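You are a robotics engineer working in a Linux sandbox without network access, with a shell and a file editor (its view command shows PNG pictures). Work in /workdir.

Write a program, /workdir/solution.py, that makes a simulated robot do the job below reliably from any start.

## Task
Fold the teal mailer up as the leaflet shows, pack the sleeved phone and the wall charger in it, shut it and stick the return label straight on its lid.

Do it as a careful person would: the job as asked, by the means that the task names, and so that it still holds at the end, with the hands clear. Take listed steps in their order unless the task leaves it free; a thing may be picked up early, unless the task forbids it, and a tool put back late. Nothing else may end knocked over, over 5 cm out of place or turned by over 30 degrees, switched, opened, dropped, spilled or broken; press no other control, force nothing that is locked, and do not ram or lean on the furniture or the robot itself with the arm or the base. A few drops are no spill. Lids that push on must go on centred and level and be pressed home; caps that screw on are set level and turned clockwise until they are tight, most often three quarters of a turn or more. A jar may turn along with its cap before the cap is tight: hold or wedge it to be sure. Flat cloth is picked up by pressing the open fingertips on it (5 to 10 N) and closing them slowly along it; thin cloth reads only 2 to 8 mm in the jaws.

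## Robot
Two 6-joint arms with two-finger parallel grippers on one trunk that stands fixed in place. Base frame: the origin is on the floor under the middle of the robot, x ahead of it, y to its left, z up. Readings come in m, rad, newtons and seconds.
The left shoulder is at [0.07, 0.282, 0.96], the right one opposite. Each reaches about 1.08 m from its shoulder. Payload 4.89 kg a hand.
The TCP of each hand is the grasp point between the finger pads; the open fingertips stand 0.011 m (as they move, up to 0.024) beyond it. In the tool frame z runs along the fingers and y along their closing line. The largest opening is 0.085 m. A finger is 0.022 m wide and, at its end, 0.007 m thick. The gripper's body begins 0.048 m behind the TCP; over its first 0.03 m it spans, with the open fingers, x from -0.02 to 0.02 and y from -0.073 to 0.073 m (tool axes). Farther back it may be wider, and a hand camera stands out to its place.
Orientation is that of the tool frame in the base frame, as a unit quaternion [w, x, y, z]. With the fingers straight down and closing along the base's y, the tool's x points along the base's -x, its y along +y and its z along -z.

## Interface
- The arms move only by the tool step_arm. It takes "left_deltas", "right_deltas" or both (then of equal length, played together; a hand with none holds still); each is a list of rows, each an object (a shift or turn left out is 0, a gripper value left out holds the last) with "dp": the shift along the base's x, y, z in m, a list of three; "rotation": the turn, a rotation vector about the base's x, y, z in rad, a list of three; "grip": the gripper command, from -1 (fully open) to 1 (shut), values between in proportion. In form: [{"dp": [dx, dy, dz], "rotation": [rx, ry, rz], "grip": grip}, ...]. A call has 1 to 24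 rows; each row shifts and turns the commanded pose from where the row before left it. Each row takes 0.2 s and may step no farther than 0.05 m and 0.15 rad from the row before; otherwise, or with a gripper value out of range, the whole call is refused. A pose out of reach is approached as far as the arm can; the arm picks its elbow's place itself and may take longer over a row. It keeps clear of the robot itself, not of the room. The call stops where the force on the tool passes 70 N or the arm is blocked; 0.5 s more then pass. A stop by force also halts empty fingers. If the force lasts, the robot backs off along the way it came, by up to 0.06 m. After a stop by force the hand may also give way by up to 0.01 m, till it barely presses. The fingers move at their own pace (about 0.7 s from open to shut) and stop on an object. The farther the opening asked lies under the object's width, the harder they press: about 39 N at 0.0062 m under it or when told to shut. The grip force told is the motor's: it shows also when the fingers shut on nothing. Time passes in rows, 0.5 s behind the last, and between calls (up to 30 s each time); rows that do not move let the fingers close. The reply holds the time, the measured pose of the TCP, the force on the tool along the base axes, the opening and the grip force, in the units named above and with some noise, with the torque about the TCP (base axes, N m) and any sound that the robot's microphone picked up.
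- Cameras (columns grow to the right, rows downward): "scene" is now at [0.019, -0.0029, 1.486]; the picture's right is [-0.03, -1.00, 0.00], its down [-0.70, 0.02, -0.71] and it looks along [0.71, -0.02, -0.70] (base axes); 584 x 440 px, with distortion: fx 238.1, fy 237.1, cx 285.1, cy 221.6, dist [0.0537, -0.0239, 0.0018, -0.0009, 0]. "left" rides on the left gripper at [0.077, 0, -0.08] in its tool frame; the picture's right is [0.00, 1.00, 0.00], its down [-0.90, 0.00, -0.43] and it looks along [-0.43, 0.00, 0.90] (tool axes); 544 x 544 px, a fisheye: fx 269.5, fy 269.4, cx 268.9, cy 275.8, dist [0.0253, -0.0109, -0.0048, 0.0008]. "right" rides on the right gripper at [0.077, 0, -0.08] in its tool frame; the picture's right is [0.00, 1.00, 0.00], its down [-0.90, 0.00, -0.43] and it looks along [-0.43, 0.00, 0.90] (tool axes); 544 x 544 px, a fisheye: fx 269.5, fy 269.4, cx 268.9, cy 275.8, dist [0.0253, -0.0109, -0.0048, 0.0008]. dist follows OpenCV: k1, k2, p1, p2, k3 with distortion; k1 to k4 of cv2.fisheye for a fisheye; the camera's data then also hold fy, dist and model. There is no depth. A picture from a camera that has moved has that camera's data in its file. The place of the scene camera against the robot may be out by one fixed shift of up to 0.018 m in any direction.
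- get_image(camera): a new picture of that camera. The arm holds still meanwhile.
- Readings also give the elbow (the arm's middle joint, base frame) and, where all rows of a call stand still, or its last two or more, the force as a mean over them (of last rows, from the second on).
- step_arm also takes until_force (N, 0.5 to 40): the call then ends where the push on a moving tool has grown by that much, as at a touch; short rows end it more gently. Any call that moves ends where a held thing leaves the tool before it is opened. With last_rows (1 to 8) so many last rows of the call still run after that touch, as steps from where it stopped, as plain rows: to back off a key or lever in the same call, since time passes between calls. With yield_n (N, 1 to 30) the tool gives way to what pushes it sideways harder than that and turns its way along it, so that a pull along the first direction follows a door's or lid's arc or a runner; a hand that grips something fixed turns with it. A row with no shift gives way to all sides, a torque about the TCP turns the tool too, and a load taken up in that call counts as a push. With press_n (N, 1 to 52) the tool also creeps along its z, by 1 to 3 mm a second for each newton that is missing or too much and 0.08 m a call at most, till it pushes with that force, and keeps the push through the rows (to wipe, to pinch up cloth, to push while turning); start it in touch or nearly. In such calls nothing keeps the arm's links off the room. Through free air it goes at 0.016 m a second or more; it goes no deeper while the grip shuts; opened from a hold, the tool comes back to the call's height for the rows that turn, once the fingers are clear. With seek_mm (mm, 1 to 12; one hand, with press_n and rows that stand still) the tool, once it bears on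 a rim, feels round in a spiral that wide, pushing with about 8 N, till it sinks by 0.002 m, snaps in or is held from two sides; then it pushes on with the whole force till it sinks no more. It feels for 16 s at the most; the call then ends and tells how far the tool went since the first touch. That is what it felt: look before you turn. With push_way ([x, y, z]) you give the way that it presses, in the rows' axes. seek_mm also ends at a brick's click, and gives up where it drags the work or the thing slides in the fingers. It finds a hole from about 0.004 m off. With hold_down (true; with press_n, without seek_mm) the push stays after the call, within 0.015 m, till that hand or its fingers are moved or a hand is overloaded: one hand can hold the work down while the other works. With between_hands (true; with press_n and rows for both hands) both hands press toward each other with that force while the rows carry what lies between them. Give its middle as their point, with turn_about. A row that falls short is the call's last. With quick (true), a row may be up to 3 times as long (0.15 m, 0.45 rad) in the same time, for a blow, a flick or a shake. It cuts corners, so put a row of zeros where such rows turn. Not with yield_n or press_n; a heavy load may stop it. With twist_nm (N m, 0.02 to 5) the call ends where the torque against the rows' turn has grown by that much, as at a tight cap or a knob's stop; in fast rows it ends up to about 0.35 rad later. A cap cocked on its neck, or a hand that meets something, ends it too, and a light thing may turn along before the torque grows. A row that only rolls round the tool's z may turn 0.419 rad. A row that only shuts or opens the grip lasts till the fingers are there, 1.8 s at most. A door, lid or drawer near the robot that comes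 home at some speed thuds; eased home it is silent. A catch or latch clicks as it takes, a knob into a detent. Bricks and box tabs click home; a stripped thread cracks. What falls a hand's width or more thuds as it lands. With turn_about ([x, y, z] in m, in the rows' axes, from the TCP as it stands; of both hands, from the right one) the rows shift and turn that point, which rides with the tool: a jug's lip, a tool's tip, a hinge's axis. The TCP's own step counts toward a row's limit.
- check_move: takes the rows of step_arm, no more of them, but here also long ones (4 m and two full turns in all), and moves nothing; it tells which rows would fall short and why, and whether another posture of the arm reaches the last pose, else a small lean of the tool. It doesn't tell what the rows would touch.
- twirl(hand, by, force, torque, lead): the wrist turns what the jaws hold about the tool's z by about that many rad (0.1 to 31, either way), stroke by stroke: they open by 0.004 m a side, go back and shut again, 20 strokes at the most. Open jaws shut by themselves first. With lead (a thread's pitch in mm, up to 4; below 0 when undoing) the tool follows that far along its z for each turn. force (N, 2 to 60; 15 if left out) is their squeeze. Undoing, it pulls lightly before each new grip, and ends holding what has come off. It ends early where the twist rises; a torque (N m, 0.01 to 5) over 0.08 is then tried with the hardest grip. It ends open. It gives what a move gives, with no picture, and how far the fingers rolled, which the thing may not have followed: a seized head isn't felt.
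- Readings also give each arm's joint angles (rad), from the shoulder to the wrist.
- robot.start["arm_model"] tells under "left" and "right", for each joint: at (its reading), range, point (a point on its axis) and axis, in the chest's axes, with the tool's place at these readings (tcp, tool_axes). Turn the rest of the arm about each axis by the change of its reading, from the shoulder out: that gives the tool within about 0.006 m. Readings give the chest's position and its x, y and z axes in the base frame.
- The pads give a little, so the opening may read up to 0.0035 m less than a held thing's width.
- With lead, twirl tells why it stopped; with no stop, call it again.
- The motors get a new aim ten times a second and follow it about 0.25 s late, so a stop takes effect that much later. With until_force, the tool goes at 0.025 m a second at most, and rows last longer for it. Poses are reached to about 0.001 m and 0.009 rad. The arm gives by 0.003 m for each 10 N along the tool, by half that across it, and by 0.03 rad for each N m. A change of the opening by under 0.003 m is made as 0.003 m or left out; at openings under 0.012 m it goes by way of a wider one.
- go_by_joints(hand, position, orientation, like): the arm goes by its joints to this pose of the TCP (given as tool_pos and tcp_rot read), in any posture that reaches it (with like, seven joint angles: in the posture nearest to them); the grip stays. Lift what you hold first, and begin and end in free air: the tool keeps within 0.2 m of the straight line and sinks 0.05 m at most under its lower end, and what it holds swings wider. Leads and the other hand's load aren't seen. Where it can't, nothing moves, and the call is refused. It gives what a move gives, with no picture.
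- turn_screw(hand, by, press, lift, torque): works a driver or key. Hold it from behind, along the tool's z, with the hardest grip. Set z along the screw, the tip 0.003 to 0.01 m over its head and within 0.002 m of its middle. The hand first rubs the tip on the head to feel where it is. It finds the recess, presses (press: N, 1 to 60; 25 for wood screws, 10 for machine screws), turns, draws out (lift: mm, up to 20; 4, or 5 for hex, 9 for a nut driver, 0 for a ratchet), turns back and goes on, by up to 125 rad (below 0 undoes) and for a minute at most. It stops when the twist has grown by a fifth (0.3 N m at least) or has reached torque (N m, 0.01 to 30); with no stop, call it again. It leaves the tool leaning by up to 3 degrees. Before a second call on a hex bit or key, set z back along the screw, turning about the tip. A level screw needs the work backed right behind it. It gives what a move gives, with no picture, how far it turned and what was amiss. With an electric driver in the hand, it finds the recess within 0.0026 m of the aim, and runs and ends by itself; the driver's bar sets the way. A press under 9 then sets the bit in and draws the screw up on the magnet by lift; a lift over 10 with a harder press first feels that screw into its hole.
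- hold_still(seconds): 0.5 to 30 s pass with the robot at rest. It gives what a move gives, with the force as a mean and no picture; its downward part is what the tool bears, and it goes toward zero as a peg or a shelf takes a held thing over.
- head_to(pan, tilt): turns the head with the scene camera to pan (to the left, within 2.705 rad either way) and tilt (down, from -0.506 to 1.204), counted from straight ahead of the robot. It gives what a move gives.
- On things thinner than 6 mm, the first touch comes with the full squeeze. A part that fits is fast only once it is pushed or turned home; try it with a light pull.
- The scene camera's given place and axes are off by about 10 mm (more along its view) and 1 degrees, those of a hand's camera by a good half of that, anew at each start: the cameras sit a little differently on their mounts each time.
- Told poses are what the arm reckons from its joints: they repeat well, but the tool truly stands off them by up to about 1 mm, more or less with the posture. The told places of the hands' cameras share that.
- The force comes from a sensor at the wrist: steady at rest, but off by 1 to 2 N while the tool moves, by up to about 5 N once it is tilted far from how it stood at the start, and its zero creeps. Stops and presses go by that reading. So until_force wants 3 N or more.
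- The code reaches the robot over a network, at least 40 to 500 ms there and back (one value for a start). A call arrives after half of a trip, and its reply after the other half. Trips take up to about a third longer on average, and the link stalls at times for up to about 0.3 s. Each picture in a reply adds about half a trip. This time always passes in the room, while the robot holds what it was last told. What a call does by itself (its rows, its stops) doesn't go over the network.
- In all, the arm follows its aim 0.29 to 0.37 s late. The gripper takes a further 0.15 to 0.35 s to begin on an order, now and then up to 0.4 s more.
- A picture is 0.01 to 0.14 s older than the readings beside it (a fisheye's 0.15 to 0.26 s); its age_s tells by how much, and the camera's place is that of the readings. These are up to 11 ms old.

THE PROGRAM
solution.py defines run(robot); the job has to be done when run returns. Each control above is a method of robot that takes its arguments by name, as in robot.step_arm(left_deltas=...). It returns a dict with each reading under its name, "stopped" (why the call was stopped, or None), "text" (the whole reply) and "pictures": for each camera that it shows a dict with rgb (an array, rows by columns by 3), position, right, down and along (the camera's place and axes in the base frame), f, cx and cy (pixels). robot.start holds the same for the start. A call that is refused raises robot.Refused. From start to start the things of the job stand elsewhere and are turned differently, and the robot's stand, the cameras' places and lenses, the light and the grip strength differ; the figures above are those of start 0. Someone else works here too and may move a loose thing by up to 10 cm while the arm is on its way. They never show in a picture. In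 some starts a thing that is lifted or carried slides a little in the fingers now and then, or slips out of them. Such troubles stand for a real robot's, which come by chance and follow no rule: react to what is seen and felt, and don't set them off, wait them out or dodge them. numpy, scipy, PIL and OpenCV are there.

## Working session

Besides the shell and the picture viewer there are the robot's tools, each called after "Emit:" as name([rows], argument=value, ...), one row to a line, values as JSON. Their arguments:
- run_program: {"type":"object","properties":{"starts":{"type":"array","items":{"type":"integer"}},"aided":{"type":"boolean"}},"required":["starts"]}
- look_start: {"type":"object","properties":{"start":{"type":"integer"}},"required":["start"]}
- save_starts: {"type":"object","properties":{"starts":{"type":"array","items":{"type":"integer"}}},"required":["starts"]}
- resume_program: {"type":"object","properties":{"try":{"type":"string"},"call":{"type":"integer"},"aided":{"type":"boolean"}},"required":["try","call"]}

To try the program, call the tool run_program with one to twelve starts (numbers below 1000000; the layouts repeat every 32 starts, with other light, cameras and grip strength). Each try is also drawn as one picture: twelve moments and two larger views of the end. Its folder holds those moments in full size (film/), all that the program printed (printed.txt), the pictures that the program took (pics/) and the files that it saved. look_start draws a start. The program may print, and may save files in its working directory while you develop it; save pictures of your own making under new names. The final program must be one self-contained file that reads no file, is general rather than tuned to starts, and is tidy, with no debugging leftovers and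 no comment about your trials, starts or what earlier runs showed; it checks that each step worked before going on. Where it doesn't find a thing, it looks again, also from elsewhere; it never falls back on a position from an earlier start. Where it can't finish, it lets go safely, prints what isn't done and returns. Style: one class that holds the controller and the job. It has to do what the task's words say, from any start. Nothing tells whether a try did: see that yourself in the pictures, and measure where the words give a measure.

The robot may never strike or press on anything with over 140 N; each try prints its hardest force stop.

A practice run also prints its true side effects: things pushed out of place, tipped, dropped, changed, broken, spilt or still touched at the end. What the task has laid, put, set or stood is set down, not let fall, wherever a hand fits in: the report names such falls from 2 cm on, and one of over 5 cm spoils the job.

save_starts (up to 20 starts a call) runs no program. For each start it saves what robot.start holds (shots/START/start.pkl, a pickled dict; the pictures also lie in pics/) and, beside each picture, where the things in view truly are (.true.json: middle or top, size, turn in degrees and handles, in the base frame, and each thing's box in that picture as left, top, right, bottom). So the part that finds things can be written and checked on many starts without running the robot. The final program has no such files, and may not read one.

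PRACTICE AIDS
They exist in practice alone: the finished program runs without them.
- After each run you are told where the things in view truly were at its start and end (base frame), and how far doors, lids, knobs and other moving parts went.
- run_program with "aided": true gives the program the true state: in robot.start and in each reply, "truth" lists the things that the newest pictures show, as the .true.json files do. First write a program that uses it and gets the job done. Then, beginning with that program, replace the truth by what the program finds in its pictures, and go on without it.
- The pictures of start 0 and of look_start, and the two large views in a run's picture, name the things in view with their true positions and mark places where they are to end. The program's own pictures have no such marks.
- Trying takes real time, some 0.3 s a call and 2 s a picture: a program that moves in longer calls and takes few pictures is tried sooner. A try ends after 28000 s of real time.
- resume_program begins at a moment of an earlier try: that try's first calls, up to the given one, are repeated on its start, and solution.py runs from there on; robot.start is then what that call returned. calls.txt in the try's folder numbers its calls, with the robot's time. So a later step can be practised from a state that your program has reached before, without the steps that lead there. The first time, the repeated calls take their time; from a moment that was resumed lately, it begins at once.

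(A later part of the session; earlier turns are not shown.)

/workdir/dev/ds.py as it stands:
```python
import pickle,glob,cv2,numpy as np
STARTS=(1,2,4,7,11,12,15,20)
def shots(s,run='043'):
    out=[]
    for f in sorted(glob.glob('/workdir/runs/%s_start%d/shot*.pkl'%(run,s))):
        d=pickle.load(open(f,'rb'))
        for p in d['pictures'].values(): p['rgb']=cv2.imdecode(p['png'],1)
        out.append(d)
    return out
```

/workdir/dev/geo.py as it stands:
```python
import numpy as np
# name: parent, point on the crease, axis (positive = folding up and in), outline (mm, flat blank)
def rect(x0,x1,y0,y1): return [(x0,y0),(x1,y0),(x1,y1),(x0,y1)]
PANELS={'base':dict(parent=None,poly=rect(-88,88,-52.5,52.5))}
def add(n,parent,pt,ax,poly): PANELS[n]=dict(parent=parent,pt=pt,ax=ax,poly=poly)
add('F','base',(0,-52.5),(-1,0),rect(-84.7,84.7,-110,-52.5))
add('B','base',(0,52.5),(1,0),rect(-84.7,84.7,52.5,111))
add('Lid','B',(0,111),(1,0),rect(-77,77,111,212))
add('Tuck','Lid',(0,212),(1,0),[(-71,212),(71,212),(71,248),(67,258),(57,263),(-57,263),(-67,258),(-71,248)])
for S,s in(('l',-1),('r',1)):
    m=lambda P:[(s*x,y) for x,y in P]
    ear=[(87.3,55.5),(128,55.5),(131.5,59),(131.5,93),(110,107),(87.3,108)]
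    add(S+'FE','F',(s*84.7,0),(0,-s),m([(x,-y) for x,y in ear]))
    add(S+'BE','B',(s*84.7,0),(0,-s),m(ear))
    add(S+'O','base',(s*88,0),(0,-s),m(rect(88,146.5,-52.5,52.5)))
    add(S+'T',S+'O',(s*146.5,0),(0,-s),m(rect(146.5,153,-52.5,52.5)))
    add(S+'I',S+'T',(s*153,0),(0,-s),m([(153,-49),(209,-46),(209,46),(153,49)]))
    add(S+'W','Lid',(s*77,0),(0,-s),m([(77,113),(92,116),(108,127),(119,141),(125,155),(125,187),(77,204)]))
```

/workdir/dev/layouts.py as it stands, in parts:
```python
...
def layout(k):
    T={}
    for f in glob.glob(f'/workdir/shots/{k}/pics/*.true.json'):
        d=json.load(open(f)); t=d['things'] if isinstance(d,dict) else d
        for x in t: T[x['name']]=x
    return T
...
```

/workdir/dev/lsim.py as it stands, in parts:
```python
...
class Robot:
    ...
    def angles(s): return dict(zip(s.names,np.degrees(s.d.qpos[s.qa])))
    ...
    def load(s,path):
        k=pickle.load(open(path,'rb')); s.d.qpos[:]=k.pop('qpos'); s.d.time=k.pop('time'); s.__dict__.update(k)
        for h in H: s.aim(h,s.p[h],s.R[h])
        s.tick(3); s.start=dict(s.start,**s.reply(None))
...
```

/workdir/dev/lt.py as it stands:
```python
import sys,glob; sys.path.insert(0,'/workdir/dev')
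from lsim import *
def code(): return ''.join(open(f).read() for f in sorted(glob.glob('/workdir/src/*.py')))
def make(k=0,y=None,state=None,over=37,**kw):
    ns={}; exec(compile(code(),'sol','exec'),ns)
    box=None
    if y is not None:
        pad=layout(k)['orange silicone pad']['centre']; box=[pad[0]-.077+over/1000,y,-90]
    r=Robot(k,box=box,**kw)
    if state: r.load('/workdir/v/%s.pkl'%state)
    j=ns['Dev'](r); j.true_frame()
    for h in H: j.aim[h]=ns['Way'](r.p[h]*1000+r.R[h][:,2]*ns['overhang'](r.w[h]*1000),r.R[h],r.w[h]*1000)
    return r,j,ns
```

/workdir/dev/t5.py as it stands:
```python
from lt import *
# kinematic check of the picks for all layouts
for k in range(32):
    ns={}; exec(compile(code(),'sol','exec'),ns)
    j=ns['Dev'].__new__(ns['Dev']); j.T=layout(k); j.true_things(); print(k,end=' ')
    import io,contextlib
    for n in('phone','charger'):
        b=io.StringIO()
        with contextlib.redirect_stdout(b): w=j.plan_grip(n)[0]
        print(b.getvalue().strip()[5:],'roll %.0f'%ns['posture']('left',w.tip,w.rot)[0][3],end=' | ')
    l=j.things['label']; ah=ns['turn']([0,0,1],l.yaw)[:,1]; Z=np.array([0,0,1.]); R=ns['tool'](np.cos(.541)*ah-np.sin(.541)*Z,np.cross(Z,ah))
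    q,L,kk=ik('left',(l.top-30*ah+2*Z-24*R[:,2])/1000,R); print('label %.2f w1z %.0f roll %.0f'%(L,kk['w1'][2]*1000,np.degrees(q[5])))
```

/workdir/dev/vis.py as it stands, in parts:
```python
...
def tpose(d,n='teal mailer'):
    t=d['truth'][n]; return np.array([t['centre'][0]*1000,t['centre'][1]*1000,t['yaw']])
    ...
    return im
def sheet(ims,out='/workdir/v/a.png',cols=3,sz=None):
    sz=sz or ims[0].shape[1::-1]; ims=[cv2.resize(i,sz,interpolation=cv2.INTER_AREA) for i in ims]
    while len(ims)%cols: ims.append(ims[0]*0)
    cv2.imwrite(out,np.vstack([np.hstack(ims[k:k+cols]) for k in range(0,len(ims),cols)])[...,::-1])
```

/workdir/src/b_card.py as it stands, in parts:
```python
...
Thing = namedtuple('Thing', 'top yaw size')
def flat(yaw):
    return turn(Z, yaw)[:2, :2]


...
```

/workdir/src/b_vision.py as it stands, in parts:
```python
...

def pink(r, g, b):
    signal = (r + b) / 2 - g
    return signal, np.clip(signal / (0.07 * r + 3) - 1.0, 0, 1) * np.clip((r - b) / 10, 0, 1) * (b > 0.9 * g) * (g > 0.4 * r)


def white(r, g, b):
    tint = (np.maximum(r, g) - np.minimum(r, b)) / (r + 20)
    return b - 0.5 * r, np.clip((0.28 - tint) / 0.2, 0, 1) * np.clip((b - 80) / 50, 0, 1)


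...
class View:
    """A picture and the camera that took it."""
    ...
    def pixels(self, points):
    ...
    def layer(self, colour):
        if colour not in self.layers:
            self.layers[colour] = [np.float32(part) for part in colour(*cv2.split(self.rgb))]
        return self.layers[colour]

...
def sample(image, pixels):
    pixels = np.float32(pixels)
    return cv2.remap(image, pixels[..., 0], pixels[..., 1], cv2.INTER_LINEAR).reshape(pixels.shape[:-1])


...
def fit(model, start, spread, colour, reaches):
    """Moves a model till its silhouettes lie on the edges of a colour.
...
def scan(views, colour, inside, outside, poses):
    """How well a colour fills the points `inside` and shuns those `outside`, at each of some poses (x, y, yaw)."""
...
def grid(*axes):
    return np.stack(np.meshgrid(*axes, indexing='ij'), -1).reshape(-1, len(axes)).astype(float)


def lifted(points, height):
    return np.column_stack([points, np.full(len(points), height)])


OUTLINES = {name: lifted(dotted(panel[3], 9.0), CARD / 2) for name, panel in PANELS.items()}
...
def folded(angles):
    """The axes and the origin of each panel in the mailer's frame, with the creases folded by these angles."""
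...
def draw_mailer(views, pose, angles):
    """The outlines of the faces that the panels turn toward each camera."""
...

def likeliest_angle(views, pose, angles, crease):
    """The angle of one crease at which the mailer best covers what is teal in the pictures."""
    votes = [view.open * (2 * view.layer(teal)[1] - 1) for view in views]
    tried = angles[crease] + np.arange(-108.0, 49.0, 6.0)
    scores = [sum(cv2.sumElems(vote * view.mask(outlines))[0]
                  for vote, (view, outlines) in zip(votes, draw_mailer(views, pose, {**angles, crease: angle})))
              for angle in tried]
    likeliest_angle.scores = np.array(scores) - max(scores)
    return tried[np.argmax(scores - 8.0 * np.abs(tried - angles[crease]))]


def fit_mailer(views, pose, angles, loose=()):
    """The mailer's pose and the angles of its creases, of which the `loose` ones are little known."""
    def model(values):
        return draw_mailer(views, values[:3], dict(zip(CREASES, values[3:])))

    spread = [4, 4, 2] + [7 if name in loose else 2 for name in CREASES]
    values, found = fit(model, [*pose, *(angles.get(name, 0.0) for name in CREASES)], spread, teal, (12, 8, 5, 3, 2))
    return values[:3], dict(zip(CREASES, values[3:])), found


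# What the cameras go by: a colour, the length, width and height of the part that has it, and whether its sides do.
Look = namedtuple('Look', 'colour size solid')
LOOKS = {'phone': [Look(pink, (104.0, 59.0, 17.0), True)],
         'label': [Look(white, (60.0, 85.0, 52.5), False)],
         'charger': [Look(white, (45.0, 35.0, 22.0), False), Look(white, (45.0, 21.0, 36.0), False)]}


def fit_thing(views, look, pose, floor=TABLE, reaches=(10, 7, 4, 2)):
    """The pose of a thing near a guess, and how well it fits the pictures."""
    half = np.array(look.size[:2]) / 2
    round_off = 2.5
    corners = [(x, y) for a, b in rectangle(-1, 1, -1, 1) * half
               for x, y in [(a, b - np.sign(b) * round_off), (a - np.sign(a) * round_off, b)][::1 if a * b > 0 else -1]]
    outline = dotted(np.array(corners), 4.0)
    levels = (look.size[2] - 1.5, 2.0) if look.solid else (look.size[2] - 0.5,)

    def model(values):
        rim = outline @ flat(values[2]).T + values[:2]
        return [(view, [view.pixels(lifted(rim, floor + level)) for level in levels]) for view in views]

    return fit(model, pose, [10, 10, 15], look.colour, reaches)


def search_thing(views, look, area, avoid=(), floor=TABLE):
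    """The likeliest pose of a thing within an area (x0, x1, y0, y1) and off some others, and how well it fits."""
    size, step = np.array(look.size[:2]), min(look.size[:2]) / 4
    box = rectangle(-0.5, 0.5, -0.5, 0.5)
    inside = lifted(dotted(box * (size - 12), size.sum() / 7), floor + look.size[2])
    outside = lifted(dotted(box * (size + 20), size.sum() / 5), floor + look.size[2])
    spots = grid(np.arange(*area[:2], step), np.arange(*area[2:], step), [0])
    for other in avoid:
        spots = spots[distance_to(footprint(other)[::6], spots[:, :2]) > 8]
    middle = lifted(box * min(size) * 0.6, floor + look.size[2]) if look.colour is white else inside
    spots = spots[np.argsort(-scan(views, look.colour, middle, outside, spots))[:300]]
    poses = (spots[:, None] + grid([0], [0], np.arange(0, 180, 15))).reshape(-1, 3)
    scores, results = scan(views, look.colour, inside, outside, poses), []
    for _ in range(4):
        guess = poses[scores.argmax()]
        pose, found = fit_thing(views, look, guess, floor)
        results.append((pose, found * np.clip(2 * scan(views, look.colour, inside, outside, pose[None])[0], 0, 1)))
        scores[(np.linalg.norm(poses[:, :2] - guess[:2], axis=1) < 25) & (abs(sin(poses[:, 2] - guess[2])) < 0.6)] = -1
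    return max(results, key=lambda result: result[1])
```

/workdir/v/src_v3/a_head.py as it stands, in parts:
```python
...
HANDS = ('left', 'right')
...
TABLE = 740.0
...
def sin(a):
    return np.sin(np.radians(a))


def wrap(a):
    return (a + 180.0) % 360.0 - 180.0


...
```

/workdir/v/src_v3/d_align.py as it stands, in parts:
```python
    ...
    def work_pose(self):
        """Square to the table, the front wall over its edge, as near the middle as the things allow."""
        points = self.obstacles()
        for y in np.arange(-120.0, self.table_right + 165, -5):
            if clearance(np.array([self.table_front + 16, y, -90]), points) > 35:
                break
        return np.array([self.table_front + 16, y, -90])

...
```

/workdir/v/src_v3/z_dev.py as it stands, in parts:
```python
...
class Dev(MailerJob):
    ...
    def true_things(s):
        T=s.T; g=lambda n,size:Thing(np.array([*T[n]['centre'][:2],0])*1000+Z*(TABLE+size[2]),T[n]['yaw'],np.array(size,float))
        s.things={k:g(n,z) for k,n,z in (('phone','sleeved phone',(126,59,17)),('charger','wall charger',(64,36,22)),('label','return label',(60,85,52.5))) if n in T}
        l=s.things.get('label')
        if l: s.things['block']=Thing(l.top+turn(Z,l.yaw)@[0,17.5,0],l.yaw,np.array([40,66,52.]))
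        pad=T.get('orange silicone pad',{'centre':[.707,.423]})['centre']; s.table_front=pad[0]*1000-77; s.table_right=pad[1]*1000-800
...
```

View /workdir/start0/pics/000_scene.png

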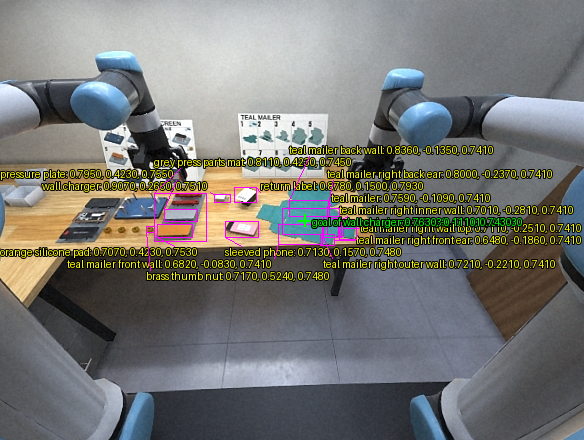

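```bash
cd /workdir/dev; python3 t5.py; python3 - <<'E'
from lt import *
T=layout(0)
for n,x in T.items():
    if 'teal' not in n: print(n,x.get('centre'),x.get('size'),x.get('yaw'))
E
```

```text
0 phone lean 14 [59.  74.1  0.8] roll 94 | charger lean 0 [36.  55.   0.9] roll -96 | label 0.67 w1z 849 roll -106
1 phone lean 14 [ 59.  108.    0.7] roll 3 | charger lean 0 [64.  37.1  0.9] roll 93 | label 0.70 w1z 850 roll -107
2 phone lean 14 [59.  -1.9  0.9] roll 21 | charger lean 34 [64.  18.   0.9] roll 44 | label 0.72 w1z 846 roll -83
3 phone lean 14 [ 59.  187.    0.6] roll -89 | charger lean 44 [64.  12.3  0.9] roll -68 | label 0.76 w1z 847 roll -100
4 phone lean 14 [ 59.  112.2   0.6] roll 30 | charger lean 0 [36.  40.1  0.9] roll -16 | label 0.63 w1z 848 roll -103
5 phone lean 14 [ 59.  157.    0.7] roll -27 | charger lean 24 [64.  13.3  0.9] roll -9 | label 0.83 w1z 848 roll -76
6 phone lean 14 [59.  66.5  0.8] roll 101 | charger lean 0 [36.  12.4  0.8] roll -58 | label 0.79 w1z 847 roll -101
7 phone lean 14 [ 59.  117.    0.6] roll -78 | charger lean 0 [36.  31.1  1. ] roll 32 | label 0.66 w1z 846 roll -95
8 phone lean 14 [59.  45.   0.8] roll 39 | charger lean 34 [64.   9.2  1. ] roll 20 | label 0.92 w1z 873 roll -43
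9 phone lean 14 [ 59.  185.4   0.7] roll -4 | charger lean 24 [36.  54.3  0.9] roll -43 | label 0.88 w1z 851 roll -69
10 phone lean 14 [59.  91.6  0.6] roll 21 | charger lean 0 [36.  19.4  0.9] roll -25 | label 0.62 w1z 851 roll -71
11 phone lean 14 [59.  48.8  0.8] roll 99 | charger lean 44 [64.  15.5  1. ] roll 29 | label 0.82 w1z 866 roll -50
12 phone lean 14 [59.  48.1  0.8] roll 85 | charger lean 0 [36.  29.7  0.9] roll -29 | label 0.77 w1z 850 roll -107
13 phone lean 14 [59.  48.5  0.7] roll -6 | charger lean 0 [36.  45.5  0.9] roll 18 | label 0.83 w1z 849 roll -73
14 phone lean 14 [59.  23.   0.9] roll 108 | charger lean 0 [36.  15.8  0.8] roll -32 | label 0.70 w1z 846 roll -89
15 phone lean 14 [59.  49.1  0.8] roll -73 | charger lean 12 [36.  46.9  0.9] roll -10 | label 0.78 w1z 846 roll -86
16 phone lean 14 [59.  70.   0.9] roll 21 | charger lean 0 [ 36.  115.4   0.8] roll -87 | label 0.90 w1z 848 roll -104
17 phone lean 14 [59.  34.6  0.7] roll 83 | charger lean 0 [36.  26.4  0.7] roll 37 | label 0.78 w1z 849 roll -74
18 phone lean 14 [59.  29.   0.9] roll -103 | charger lean 0 [36.  18.6  0.8] roll 84 | label 0.84 w1z 848 roll -77
19 phone lean 14 [ 59.  131.2   0.7] roll 12 | charger lean 24 [64.   8.   0.9] roll 2 | label 0.75 w1z 847 roll -100
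20 phone lean 14 [ 59.  122.6   0.8] roll -17 | charger lean 24 [36.   0.2  0.9] roll 7 | label 0.82 w1z 846 roll -87
21 phone lean 14 [59.  20.   0.8] roll 68 | charger lean 0 [36.  15.4  0.9] roll 33 | label 0.80 w1z 852 roll -68
22 phone lean 14 [59.  47.   0.8] roll -1 | charger lean 0 [36.  62.1  0.7] roll 84 | label 0.76 w1z 850 roll -73
23 phone lean 14 [ 59.  181.9   0.6] roll 28 | charger lean 0 [36.  38.1  0.9] roll 69 | label 0.75 w1z 847 roll -98
24 phone lean 14 [ 59.  127.5   0.7] roll -47 | charger lean 34 [64.  54.1  0.9] roll -54 | label 0.76 w1z 846 roll -94
25 phone lean 14 [59.  86.8  0.7] roll 62 | charger lean 0 [36.  17.6  0.9] roll 16 | label 0.63 w1z 846 roll -96
26 phone lean 14 [ 59.  133.3   0.6] roll 38 | charger lean 0 [36.  35.   0.9] roll -8 | label 0.73 w1z 849 roll -107
27 phone lean 14 [ 59.  146.8   0.6] roll -11 | charger lean 34 [64.   2.6  1. ] roll 22 | label 0.78 w1z 859 roll -58
28 phone lean 14 [59.  92.   0.6] roll -100 | charger lean 0 [36.  24.   0.8] roll 35 | label 0.74 w1z 848 roll -103
29 phone lean 14 [59.  32.7  0.7] roll -87 | charger lean 0 [64.  22.1  0.7] roll 7 | label 0.64 w1z 851 roll -110
30 phone lean 14 [ 59.  122.6   0.6] roll 67 | charger lean 0 [36.  17.3  0.9] roll -31 | label 0.70 w1z 846 roll -86
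31 phone lean 14 [59.  40.3  0.7] roll -57 | charger lean 0 [36.  30.3  0.7] roll 9 | label 0.81 w1z 849 roll -74
sleeved phone [0.713, 0.157, 0.748] [0.126, 0.059, 0.017] 75.0
wall charger [0.907, 0.265, 0.751] [0.064, 0.036, 0.022] -97.0
return label [0.878, 0.15, 0.793] [0.06, 0.085, 0.0] -120.0
orange silicone pad [0.707, 0.423, 0.753] [0.124, 0.058, 0.006] -90.0
pressure plate [0.795, 0.423, 0.755] [0.124, 0.058, 0.01] -90.0
grey press parts mat [0.811, 0.423, 0.745] [0.144, 0.292, 0.01] -90.0
brass thumb nut [0.717, 0.524, 0.748] [0.026, 0.026, 0.016] -90.0
```

```bash
cd /workdir/dev; sed -n '45p;54,55p;120,175p' lsim.py | cut -c1-250
```

```text
    def item(n,size,m,c): return f'<body name="{n}" pos="{fm([*L[n][:2],ZT+size[2]/2])}" euler="0 0 {L[n][2]}"><freejoint/><geom name="{n}" type="box" size="{fm(np.array(size)/2)}" mass="{m}" rgba="{c} 1" contype="8" conaffinity="15"/></body>'
    <geom name="block" type="box" pos="{fm([*L['block'][:2],ZT+.026])}" euler="0 0 {L['block'][2]}" size=".02 .033 .026" rgba=".2 .2 .25 1"/>
    {bodies}{item('phone',(.126,.059,.017),.2,'.8 .5 .6')}{item('charger',(.064,.036,.022),.05,'.95 .95 .95')}</worldbody>
    def truth(s):
        out=[]
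        for n,b in(('teal mailer','base'),('sleeved phone','phone'),('wall charger','charger')):
            B=s.d.body(b); R=B.xmat.reshape(3,3); out.append(dict(name=n,centre=list(B.xpos),yaw=np.degrees(np.arctan2(R[1,0],R[0,0])),tilt=np.degrees(np.arccos(min(1,R[2,2])))))
        out.append(dict(name='return label',centre=[*s.L['label'][:2],.7925],yaw=s.L['label'][2]))
        out.append(dict(name='orange silicone pad',centre=[s.L['edge'][0]+.077,s.L['edge'][1]+.8,.753],yaw=-90))
        return dict(things=out+[dict(name='teal mailer '+LONG[n],now=a) for n,a in s.angles().items()])
    def reply(s,stopped):
        r=dict(stopped=stopped,text=stopped or '',clock=s.d.time,truth=s.truth())
        if getattr(s,'sound',0): r['text']+='\nsound: a click'; s.sound=False
        for h in H:
            p,R=s.pose(h); q=Rot.from_matrix(R).as_quat(); r[h+'_tool_pos']=p; r[h+'_tcp_rot']=np.array([q[3],*q[:3]]); r[h+'_contact_force']=s.force(h)
            r[h+'_opening']=max(0,w_of_q(s.d.joint(h+'a1').qpos[0])); r[h+'_finger_force']=abs(s.d.actuator(h).force[0])/.113; r[h+'_moment']=np.zeros(3)
            j=ik(h,p,R)[0]; r[h+'_joint angles']=np.insert(j,2,0)
        return r
    def step_arm(s,left_deltas=None,right_deltas=None,until_force=None,quick=False):
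        rows={h:r for h,r in zip(H,(left_deltas,right_deltas)) if r is not None}; n=len(next(iter(rows.values()))); k=3 if quick else 1
        if not 1<=n<=24 or any(len(r)!=n for r in rows.values()): raise Refused('row count')
        for r in rows.values():
            for x in r:
                if np.linalg.norm(x.get('dp',0))>.05*k+1e-9 or np.linalg.norm(x.get('rotation',0))>.15*k+1e-9 or abs(x.get('grip',0))>1: raise Refused('row too long')
        s.tick(5); f0={h:s.force(h) for h in H}; stopped=None
        for i in range(n):
            st={h:(s.p[h].copy(),s.R[h].copy(),np.array(r[i].get('dp',[0,0,0.])),np.array(r[i].get('rotation',[0,0,0.]))) for h,r in rows.items()}; N=10
            for h,r in rows.items():
                if 'grip' in r[i]:
                    s.w[h]=(1-r[i]['grip'])/2*.085
                    if not st[h][2].any() and not st[h][3].any(): N=max(N,int(abs(s.w[h]-s.wa[h])/.0024)+10)
                if until_force: N=max(N,int(np.linalg.norm(st[h][2])/.025/.02))
            for j in range(1,N+1):
                for h,(p,R,dp,dr) in st.items():
                    s.p[h]=p+dp*j/N; s.R[h]=Rot.from_rotvec(dr*j/N).as_matrix()@R; s.aim(h,s.p[h],s.R[h])
                s.tick()
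                for h,(p,R,dp,dr) in st.items():
                    if np.linalg.norm(s.force(h))>70: stopped='the force on the tool passed 70 N'
                    if until_force and dp.any() and -(s.force(h)-f0[h])@dp/np.linalg.norm(dp)>until_force: stopped='touch: the push has grown'
                if stopped: break
            s.check()
            if stopped: break
        s.tick(25); return s.reply(stopped)
    def hold_still(s,seconds): s.tick(int(seconds/.02)+5); return s.reply(None)
    def render(s,pos,dirs,group=None,maxd=5):
        n=len(dirs); gid=np.zeros(n,np.int32); dist=np.zeros(n); nor=np.zeros(3*n)
        mujoco.mj_multiRay(s.m,s.d,np.array(pos,float),np.ascontiguousarray(dirs).ravel(),group,1,-1,gid,dist,nor,n,maxd)
        nor=nor.reshape(-1,3); sh=.62+.3*nor[:,2]-.14*nor[:,0]+.08*nor[:,1]
        return np.where(gid[:,None]<0,.6,s.m.geom_rgba[gid,:3]*(sh[:,None]+.15))*255,gid,dist
    def get_image(s,camera):
        s.tick(10); c=dict(s.st['pictures'][camera])
        if camera!='scene':
            p,R=s.pose(camera); c.update(position=p+R@[.077,0,-.08],right=R@[0,1,0.],down=R@[-.9024,0,-.431],along=R@[-.431,0,.9024])
        if s.pictures:
            dp,dr=s.cerr[camera]; A=np.column_stack([c['right'],c['down'],c['along']]); A2=A@Rot.from_rotvec(dr).as_matrix()
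            t=dict(c,position=c['position']+A@dp,right=A2[:,0],down=A2[:,1],along=A2[:,2]); h,w=c['rgb'].shape[:2]
            uv=np.stack(np.meshgrid(np.arange(w),np.arange(h)),-1).reshape(-1,2); rgb=s.render(t['position'],camlib.ray(t,uv),np.array([1,0,1,1,1,1],np.uint8))[0]
            c['rgb']=cv2.GaussianBlur(np.clip(rgb,0,255).reshape(h,w,3).astype(np.uint8),(0,0),.7)
        return dict(pictures={camera:c},truth=s.truth(),text='')
```

```bash
cd /workdir/dev; cat > top.py <<'E'
from lt import *
ns={}; exec(compile(code(),'sol','exec'),ns); ims=[]
for k in [int(a) for a in sys.argv[1:]]:
    j=ns['Dev'].__new__(ns['Dev']); j.T=layout(k); j.true_things(); im=np.full((400,480,3),235,np.uint8)
    P=lambda p:np.int32(np.column_stack([(j.table_right+800-p[:,1])*.6,(j.table_front+520-p[:,0])*.6]))
    for n,t in j.things.items():
        cv2.polylines(im,[P(ns['footprint'](t))],True,dict(phone=(200,0,200),charger=(0,120,0),label=(200,0,0),block=(0,0,0))[n],2)
        e=t.top[:2]+ns['flat'](t.yaw)@[t.size[0]/2,0]; cv2.circle(im,tuple(int(v) for v in P(e[None])[0]),3,(0,0,255),-1)
    f,r=j.table_front,j.table_right
    cv2.polylines(im,[P(np.array([[f,r+800],[f,r],[f+520,r]]))],False,(0,100,160),1); cv2.polylines(im,[P(np.array([[f+435,r+143],[f+435,r+567]]))],False,(90,90,90),2)
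    cv2.polylines(im,[P(np.array([[f+42,r+800],[f+42,r+730],[f+334,r+730],[f+334,r+800]]))],False,(90,90,90),2)
    w=j.work_pose(); cv2.polylines(im,[P(ns['rectangle'](-90,90,-53,53)@ns['flat'](w[2]).T+w[:2])],True,(130,130,0),2)
    cv2.putText(im,'%d f%d r%d y%d'%(k,f,r,w[1]),(5,390),0,.6,(0,0,0),2); ims.append(im)
cv2.imwrite('/workdir/v/a.png',np.vstack([np.hstack(ims[i:i+3]) for i in range(0,len(ims),3)]))
E
python3 top.py 2 3 5 8 11 19 20 27 15
```

```text
(no output)
```

View /workdir/v/a.png

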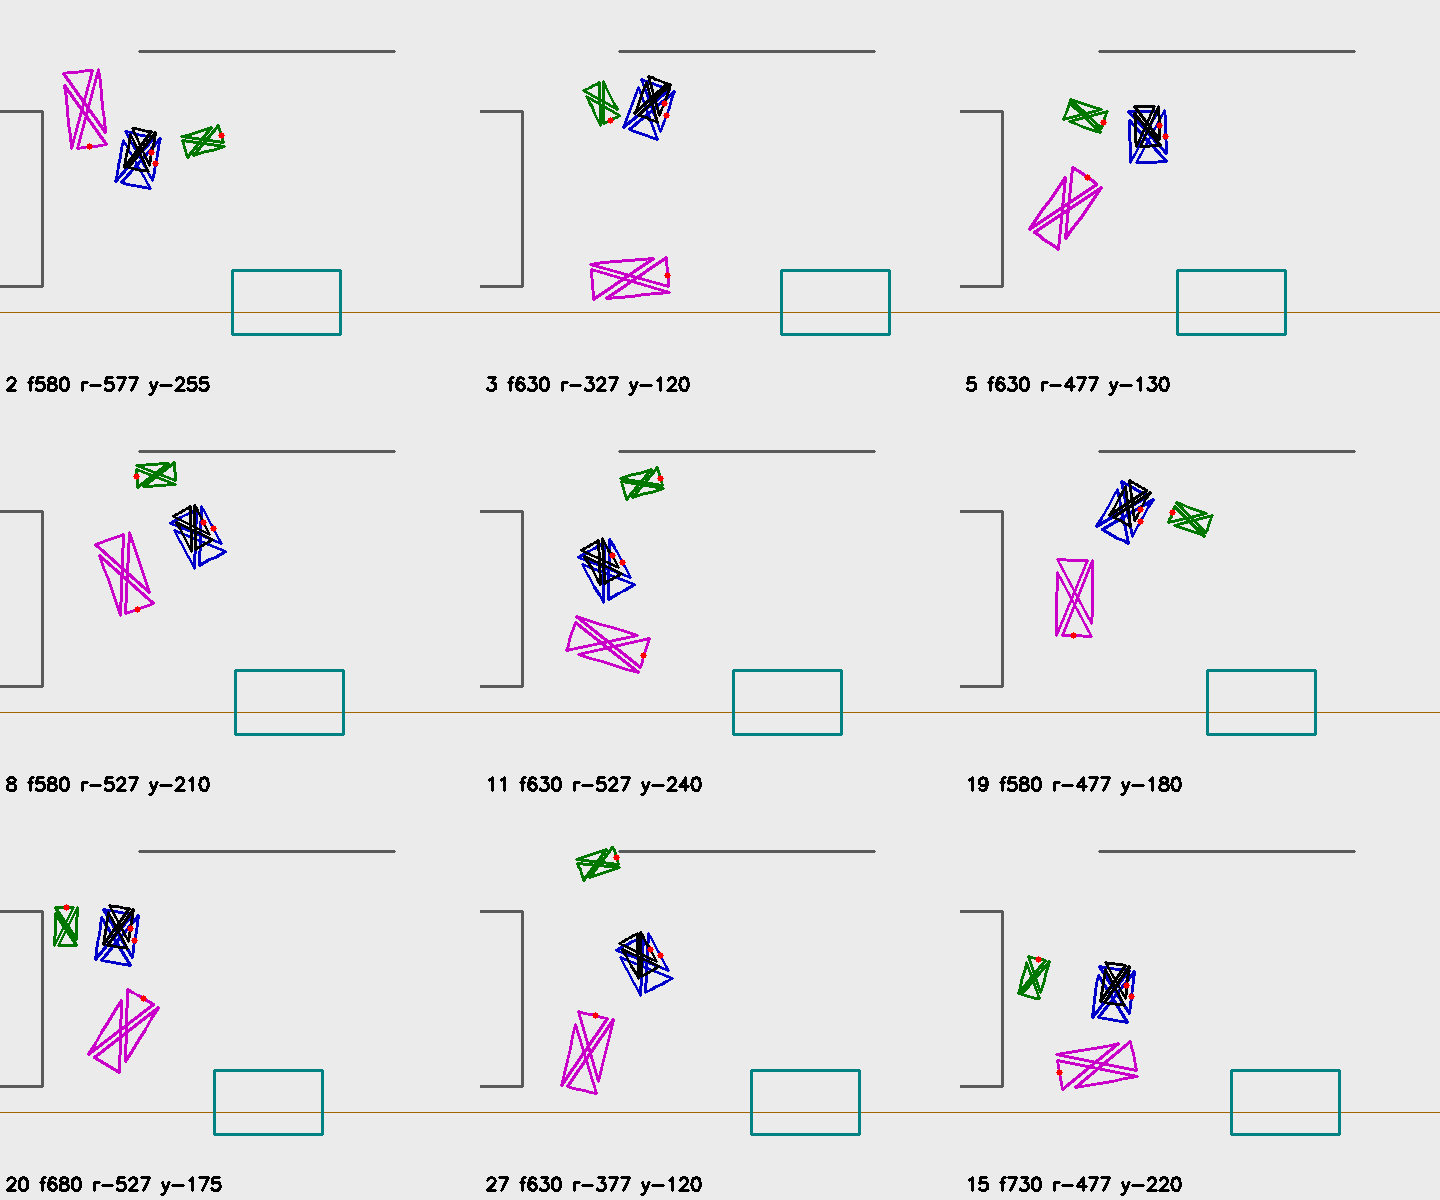

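```bash
cd /workdir; cp -r src v/src_v4; python3 - <<'E'
import re
p='src/b_vision.py'; s=open(p).read()
a=s.index('def pink('); b=s.index('def white(')
s=s[:a]+'''def pink(r, g, b):
    share = np.clip(((r + b) / 2 - g - 3) / (0.5 * np.minimum(0.17 * g, 255 - g) + 2) - 0.4, 0, 1)
    return b - g + 0.5 * (r - g), share * (b > g - 0.1 * r) * (g > 0.4 * r) * (r > 0.85 * b)


'''+s[b:]
s=s.replace("    likeliest_angle.scores = np.array(scores) - max(scores)\n","")
s=s.replace('''def likeliest_angle(''','''def search_mailer(views, pose, angles, reach, swing):
    """The pose within `reach` and `swing` of a guess at which the mailer best covers what is teal, and how well."""
    inside = np.vstack([(0.7 * OUTLINES[name][::4] + 0.3 * OUTLINES[name].mean(0)) @ rot.T + shift
                        for name, (rot, shift) in folded(angles).items()])
    around = grid(np.arange(-270, 271, 30), np.arange(-180, 331, 30))
    apart = np.linalg.norm(around[:, None] - inside[:, :2], axis=-1).min(1)
    outside = lifted(around[(apart > 30) & (apart < 58)], 0.0)
    for reach, step, swing, notch in ((reach, 25, swing, 15), (24, 6, 12, 3)):
        shifts = np.arange(-reach, reach + 1, step)
        poses = pose + grid(shifts, shifts, np.arange(-swing, swing + 1, notch))
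        scores = scan(views, teal, inside + TABLE * Z, outside + TABLE * Z, poses)
        pose = poses[scores.argmax()]
    return pose, scores.max()


def likeliest_angle(''')
a=s.index('def fit_mailer('); b=s.index('# What the cameras go by')
s=s[:a]+'''def fit_mailer(views, pose, angles, loose=()):
    """The mailer's pose and the angles of its folded creases, of which the `loose` ones are little known."""
    def model(values):
        return draw_mailer(views, values[:3], dict(zip(angles, values[3:])))

    spread = [4, 4, 2] + [7 if name in loose else 2 for name in angles]
    values, found = fit(model, [*pose, *angles.values()], spread, teal, (12, 8, 5, 3, 2))
    return values[:3], dict(zip(angles, values[3:])), found


def table_edge(views, axis, near):
    """Where the table top begins along x or y, as seen from over the table near a point on it."""
    inward, along = np.eye(3)[axis], np.eye(3)[1 - axis]
    tried, score = np.arange(-450, 100, 0.5), 0.0
    points = near + tried[:, None, None] * inward + np.arange(-200, 201, 20)[:, None] * along
    for view in views:
        signal, share = view.layer(wood)
        outer, before, after, inner = (view.pixels(points + step * inward) for step in (-7, -1.5, 1.5, 7))
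        rise = np.clip(sample(signal, after) - sample(signal, before), 0, 60) * sample(share, inner)
        rise *= (1 - sample(share, outer)) * (1 - sample(view.layer(teal)[1], outer))
        score = score + rise.sum(1) * (view.position[axis] > near[axis] + tried + 10)
    return near[axis] + tried[score.argmax()]


'''+s[b:]
s+='''

def described(name, look, pose, views, floor=TABLE):
    """The whole thing of which this part was found."""
    middle, yaw, size = pose[:2], pose[2], np.array(look.size)
    if name == 'phone':
        # The phone stands out of its sleeve at the end where no table shows.
        end = lifted(grid([58, 64, 70], [-15, 0, 15]), floor + 12)
        yaw += 180 * scan(views, wood, end, end[:0], pose + grid([0], [0], [0, 180])).argmin()
        middle, size[0] = middle + flat(yaw) @ [11, 0], 126
    elif name == 'charger':
        size += [38, 1, 0]                  # its pins may be at either end
    else:
        yaw += 180 * (sin(yaw) > 0)         # the end with the barcode overhangs the block toward the robot
    return Thing(np.array([*middle, floor + size[2]]), yaw, size)
'''
open(p,'w').write(s)
E
cat > dev/v5.py <<'E'
exec(open('/workdir/dev/vis.py').read())
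import pickle,json
M=pickle.load(open('/workdir/v/mounts.pkl','rb'))
for s in STARTS:
    S=shots(s); v=M[s]; pad=S[3]['truth']['orange silicone pad']['centre']; front,right=pad[0]*1000-77,pad[1]*1000-800
    vs=[View(h,d['pictures'][h],v[3:9] if h=='left' else v[9:15]) for d in S[:3] for h in HANDS]
    tp=tpose(S[0]); t0=time.time(); near=np.array([*tp[:2],TABLE])
    print(s,table_edge(vs,0,near)-front,table_edge(vs,1,near)-right,[table_edge([w],0,near)-front for w in vs],'%.1f'%(time.time()-t0),end=' ')
    t0=time.time(); p,q=search_mailer(vs[:2],tp+[40,-60,100],{},150,180); print(p-tp,'%.2f %.1fs'%(q,time.time()-t0))
for k in range(32):
    st=pickle.load(open('/workdir/shots/%d/start.pkl'%k,'rb')); T={t['name']:t for t in json.load(open(glob.glob('/workdir/shots/%d/pics/*scene*.true.json'%k)[0]))['things']}
    tp=np.array([*T['teal mailer']['centre'][:2],0])*1000+[0,0,T['teal mailer']['yaw']]
    t0=time.time(); p,q=search_mailer([View('scene',st['pictures']['scene'],np.zeros(6))],np.array([850,-100,0.]),{},450,180)
    print(k,np.array([*(p-tp)[:2],wrap(p[2]-tp[2])]).round(),'%.2f %.1fs'%(q,time.time()-t0),end=' | ' if k%4<3 else '\n')
E
python3 dev/v5.py; python3 dev/v4.py
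```

```text
1 -5.5 -2.5 [np.float64(-6.0), np.float64(-4.0), np.float64(-329.0), np.float64(-329.0), np.float64(-6.5), np.float64(-5.5)] 0.1 [-4.  3. -2.] 0.94 0.2s
2 -7.5 -2.5 [np.float64(-364.0), np.float64(-5.5), np.float64(-364.0), np.float64(-364.0), np.float64(-8.5), np.float64(-364.0)] 0.1 [ 3. -3.  1.] 0.94 0.1s
4 -4.5 -1.0 [np.float64(-4.0), np.float64(-4.5), np.float64(-239.0), np.float64(-239.0), np.float64(-6.5), np.float64(-4.0)] 0.1 [-4. -4.  1.] 0.94 0.1s
7 -3.0 -1.0 [np.float64(-3.0), np.float64(-3.0), np.float64(-310.0), np.float64(-310.0), np.float64(-3.0), np.float64(-2.5)] 0.1 [ 3.  3. -2.] 0.93 0.1s
11 -4.5 -1.5 [np.float64(-280.0), np.float64(-4.5), np.float64(-280.0), np.float64(-280.0), np.float64(-5.0), np.float64(-280.0)] 0.1 [-4. -4. -2.] 0.92 0.1s
12 -4.5 -2.5 [np.float64(-4.5), np.float64(-5.5), np.float64(-295.0), np.float64(-295.0), np.float64(-4.5), np.float64(-5.0)] 0.1 [ 3. -3.  1.] 0.94 0.1s
15 -10.5 -2.0 [np.float64(-291.0), np.float64(-12.5), np.float64(-291.0), np.float64(-291.0), np.float64(-10.5), np.float64(-291.0)] 0.1 [-4. -4.  1.] 0.94 0.1s
20 -5.0 -2.5 [np.float64(-361.0), np.float64(-5.5), np.float64(-361.0), np.float64(-361.0), np.float64(-5.0), np.float64(-361.0)] 0.1 [3. 3. 1.] 0.94 0.1s
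0 [22. -4.  1.] 0.94 0.4s | 1 [30. 10. -1.] 0.94 0.5s | 2 [28. -9.  1.] 0.94 0.6s | 3 [24. -5.  0.] 0.91 0.4s
4 [-16. -24.   0.] 0.88 0.4s | 5 [ -1. -11.  -2.] 0.93 0.4s | 6 [10.  4.  0.] 0.93 0.4s | 7 [-7. -5. -1.] 0.88 0.4s
8 [-1. -5.  1.] 0.89 0.4s | 9 [ 4. -3.  0.] 0.93 0.4s | 10 [-1. -6.  1.] 0.93 0.4s | 11 [44.  4. -1.] 0.94 0.4s
12 [15. -2. -1.] 0.94 0.4s | 13 [  2. -16.  -1.] 0.94 0.4s | 14 [ 2. 14.  1.] 0.94 0.4s | 15 [29. 23.  1.] 0.93 0.4s
16 [  7. -20.  -2.] 0.93 0.4s | 17 [  5. -18.  -1.] 0.93 0.4s | 18 [35.  4.  1.] 0.94 0.4s | 19 [49. 10.  1.] 0.93 0.4s
20 [-12. -24.  -1.] 0.94 0.4s | 21 [-19.  20.   1.] 0.91 0.4s | 22 [8. 9. 0.] 0.87 0.4s | 23 [30. -9.  0.] 0.94 0.4s
24 [  4. -27.  -2.] 0.92 0.4s | 25 [35. 26.  2.] 0.90 0.4s | 26 [ 39. -20.   0.] 0.94 0.4s | 27 [-37.  -9.   2.] 0.85 0.4s
28 [ 19. -22.   1.] 0.94 0.4s | 29 [ -5. -15.   0.] 0.93 0.4s | 30 [ 18. -12.  -1.] 0.94 0.4s | 31 [13.  8.  0.] 0.94 0.4s
 1 survey  | phone [-0.2  0.9] -0.2 q0.74 | label [ 0.9 -0.6] -0.2 q0.99 | charger [-1.4 -1.6] 0.4 q0.96 0.2s
 1 things0 | phone [-0.2  0.9] -0.2 q0.94 | label [ 1.2 -1.1] -0.4 q0.89 | charger [-1.3 -1.7] 0.7 q1.00 0.1s
 1 things1 | phone [-1.7  1.8] -0.4 q0.51 | label [ 1.6 -3.2] -0.3 q0.97 | charger [-3.6 -0.7] -0.3 q1.00 0.1s
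 1 things2 | label [ 0.7 -1. ] -0.6 q0.89 | charger [-1.  -1.5] 1.1 q1.00 0.1s
 1 hover   | phone [2.8 1.1] -0.5 q0.95 0.0s
 1 hover   | charger [ 0.4 -0.5] 0.5 q0.88 0.0s
 1 hover   | label [ 1.  -3.8] -0.7 q0.88 0.0s
 2 survey  | phone [-1.9  1.8] -0.5 q0.85 | label [1.7 3.7] -0.7 q0.72 | charger [1.4 0. ] -1.1 q0.99 0.2s
 2 things0 | phone [-1.4  2.7] -0.9 q0.97 | label [2.2 2. ] -0.6 q1.00 | charger [ 1.7 -0.3] -1.7 q1.00 0.1s
 2 things1 | phone [ 4.8 -1.3] -1.2 q0.90 | label [ 1.1 -5.2] -0.7 q1.00 | charger [-4.5 -6. ] 2.3 q1.00 0.1s
 2 things2 | label [0.9 1.5] -0.7 q1.00 | charger [-0.5 -0.6] 0.3 q1.00 0.0s
 2 hover   | phone [0.1 3.5] -0.7 q0.93 0.0s
 2 hover   | charger [4.4 0.5] -1.5 q1.00 0.0s
 2 hover   | label [-0.3 -7. ] -0.7 q1.00 0.0s
 4 survey  | phone [ 0. -1.] 0.4 q0.80 | label [ 1.2 -2.2] 0.7 q0.99 | charger [3.  0.5] 3.9 q0.94 0.2s
 4 things0 | phone [ 0.1 -0.5] 0.5 q0.85 | label [ 1.  -1.8] 0.5 q1.00 | charger [ 2.7 -0.2] 1.5 q1.00 0.1s
 4 things1 | phone [-2.1  1.5] 0.7 q0.55 | label [ 0.8 -7.6] 0.3 q1.00 | charger [10.2 -1.3] 0.4 q1.00 0.1s
 4 things2 | label [ 1.2 -1.8] 0.4 q1.00 | charger [ 2.7 -0.1] -1.0 q1.00 0.1s
 4 hover   | phone [-6.2  0.7] 2.5 q0.55 0.0s
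 4 hover   | charger [ 3.9 -0.6] 1.2 q1.00 0.0s
 4 hover   | label [-3.1 -4.5] 0.4 q1.00 0.0s
 7 survey  | phone [ 0.2 -2.4] 0.8 q0.85 | label [-0.9  1.3] 0.5 q0.93 | charger [-0.3 -0.2] -1.3 q0.86 0.2s
 7 things0 | phone [-0.1 -2.5] 0.4 q0.99 | label [-0.8  0.7] 0.1 q0.94 | charger [-0.1 -0.7] 1.6 q0.90 0.1s
 7 things1 | phone [2.5 0.5] 0.4 q0.61 | label [-0.9 -2.1] -0.1 q1.00 | charger [ 2.1 -3. ] -0.6 q0.90 0.1s
 7 things2 | label [ 332.2 -165.9] -76.9 q1.00 | charger [-0.  -1.1] 2.2 q0.88 0.0s
 7 hover   | phone [ 1.8 -0.8] -0.1 q0.79 0.0s
 7 hover   | charger [-0.5  0. ] 0.0 q0.90 0.0s
 7 hover   | label [-1.1 -1. ] 0.0 q0.92 0.0s
11 survey  | phone [0.8 0.6] 1.1 q0.86 | label [ 1.4 -1. ] 0.4 q0.96 | charger [-0.  -2.7] -0.4 q0.91 0.2s
11 things0 | phone [0.3 0.4] 1.0 q0.97 | label [ 0.7 -0.9] 0.7 q0.99 | charger [-0.8 -2.5] -0.4 q0.97 0.1s
11 things1 | phone [0.8 2.2] 1.1 q0.67 | label [ 0.1 -1.5] -0.2 q0.97 | charger [-1.8 -3.1] 0.1 q1.00 0.1s
11 things2 | label [ 0.6 -0.3] 0.0 q1.00 | charger [-1.  -1.9] 1.7 q1.00 0.0s
11 hover   | phone [2.5 0.1] 0.9 q0.77 0.0s
11 hover   | charger [ 2.2 -5.1] -2.8 q0.88 0.0s
11 hover   | label [ 0.3 -2.8] -0.0 q0.96 0.0s
12 survey  | phone [ 1.3 -0. ] 0.3 q0.88 | label [-0.7 -0.5] 0.2 q0.97 | charger [-1.4 -0.9] 0.1 q0.75 0.2s
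12 things0 | phone [-0.2 -0.5] 0.4 q0.98 | label [-0.5 -0.8] 0.2 q1.00 | charger [-1.5 -0.5] 0.4 q1.00 0.1s
12 things1 | phone [ 0.2 -1.8] 0.3 q0.67 | label [-0.7 -4.2] -0.4 q1.00 | charger [-5.1 -0.5] -0.5 q1.00 0.1s
12 things2 | label [-0.2 -0.7] -0.1 q0.96 | charger [-1.2 -0.7] -1.2 q1.00 0.0s
12 hover   | phone [ 0.9 -1. ] 0.1 q0.72 0.0s
12 hover   | charger [-1.8  0.7] 0.2 q0.97 0.0s
12 hover   | label [-2.3 -2.9] -0.2 q0.97 0.0s
15 survey  | phone [-0.5  0.4] 0.7 q0.69 | label [-0.1 -0.9] 0.5 q0.99 | charger [-3.  -0.6] 1.1 q1.00 0.2s
15 things0 | phone [-0.7  0.1] 1.0 q0.88 | label [-0.5 -0.7] 0.3 q1.00 | charger [-2.4 -0.3] 0.9 q1.00 0.1s
15 things1 | phone [3.6 2. ] -0.5 q0.74 | label [-1.2 -3.6] 0.2 q1.00 | charger [-6.1  0.3] 0.8 q1.00 0.1s
15 things2 | label [ 0.2 -0.9] 0.4 q1.00 | charger [-3.  -1.2] 1.6 q1.00 0.0s
15 hover   | phone [1.9 1.5] 1.1 q0.84 0.0s
15 hover   | charger [-1.6 -0.9] 0.6 q1.00 0.0s
15 hover   | label [ 1.5 -3.9] -0.3 q0.99 0.0s
20 survey  | phone [ 1.5 -1.5] 0.5 q0.73 | label [ 2.1 -1.4] 0.5 q1.00 | charger [-2.8 -3.4] 1.3 q0.96 0.2s
20 things0 | phone [ 1.4 -1.6] 0.5 q0.92 | label [ 1.9 -1.4] 0.4 q1.00 | charger [-2.5 -3. ] 0.5 q1.00 0.1s
20 things1 | phone [ 4.5 -1.5] 0.1 q0.86 | label [ 1.2 -1.2] 0.2 q1.00 | charger [-3.  -1.5] 0.1 q1.00 0.1s
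20 things2 | label [ 1.7 -1. ] 0.3 q1.00 | charger [-2.1 -2.9] 0.5 q1.00 0.0s
20 hover   | phone [ 1.  -0.7] 0.1 q0.57 0.0s
20 hover   | charger [-1.9 -1.1] 0.3 q1.00 0.0s
20 hover   | label [ 0.7 -0.9] 0.3 q1.00 0.0s
```

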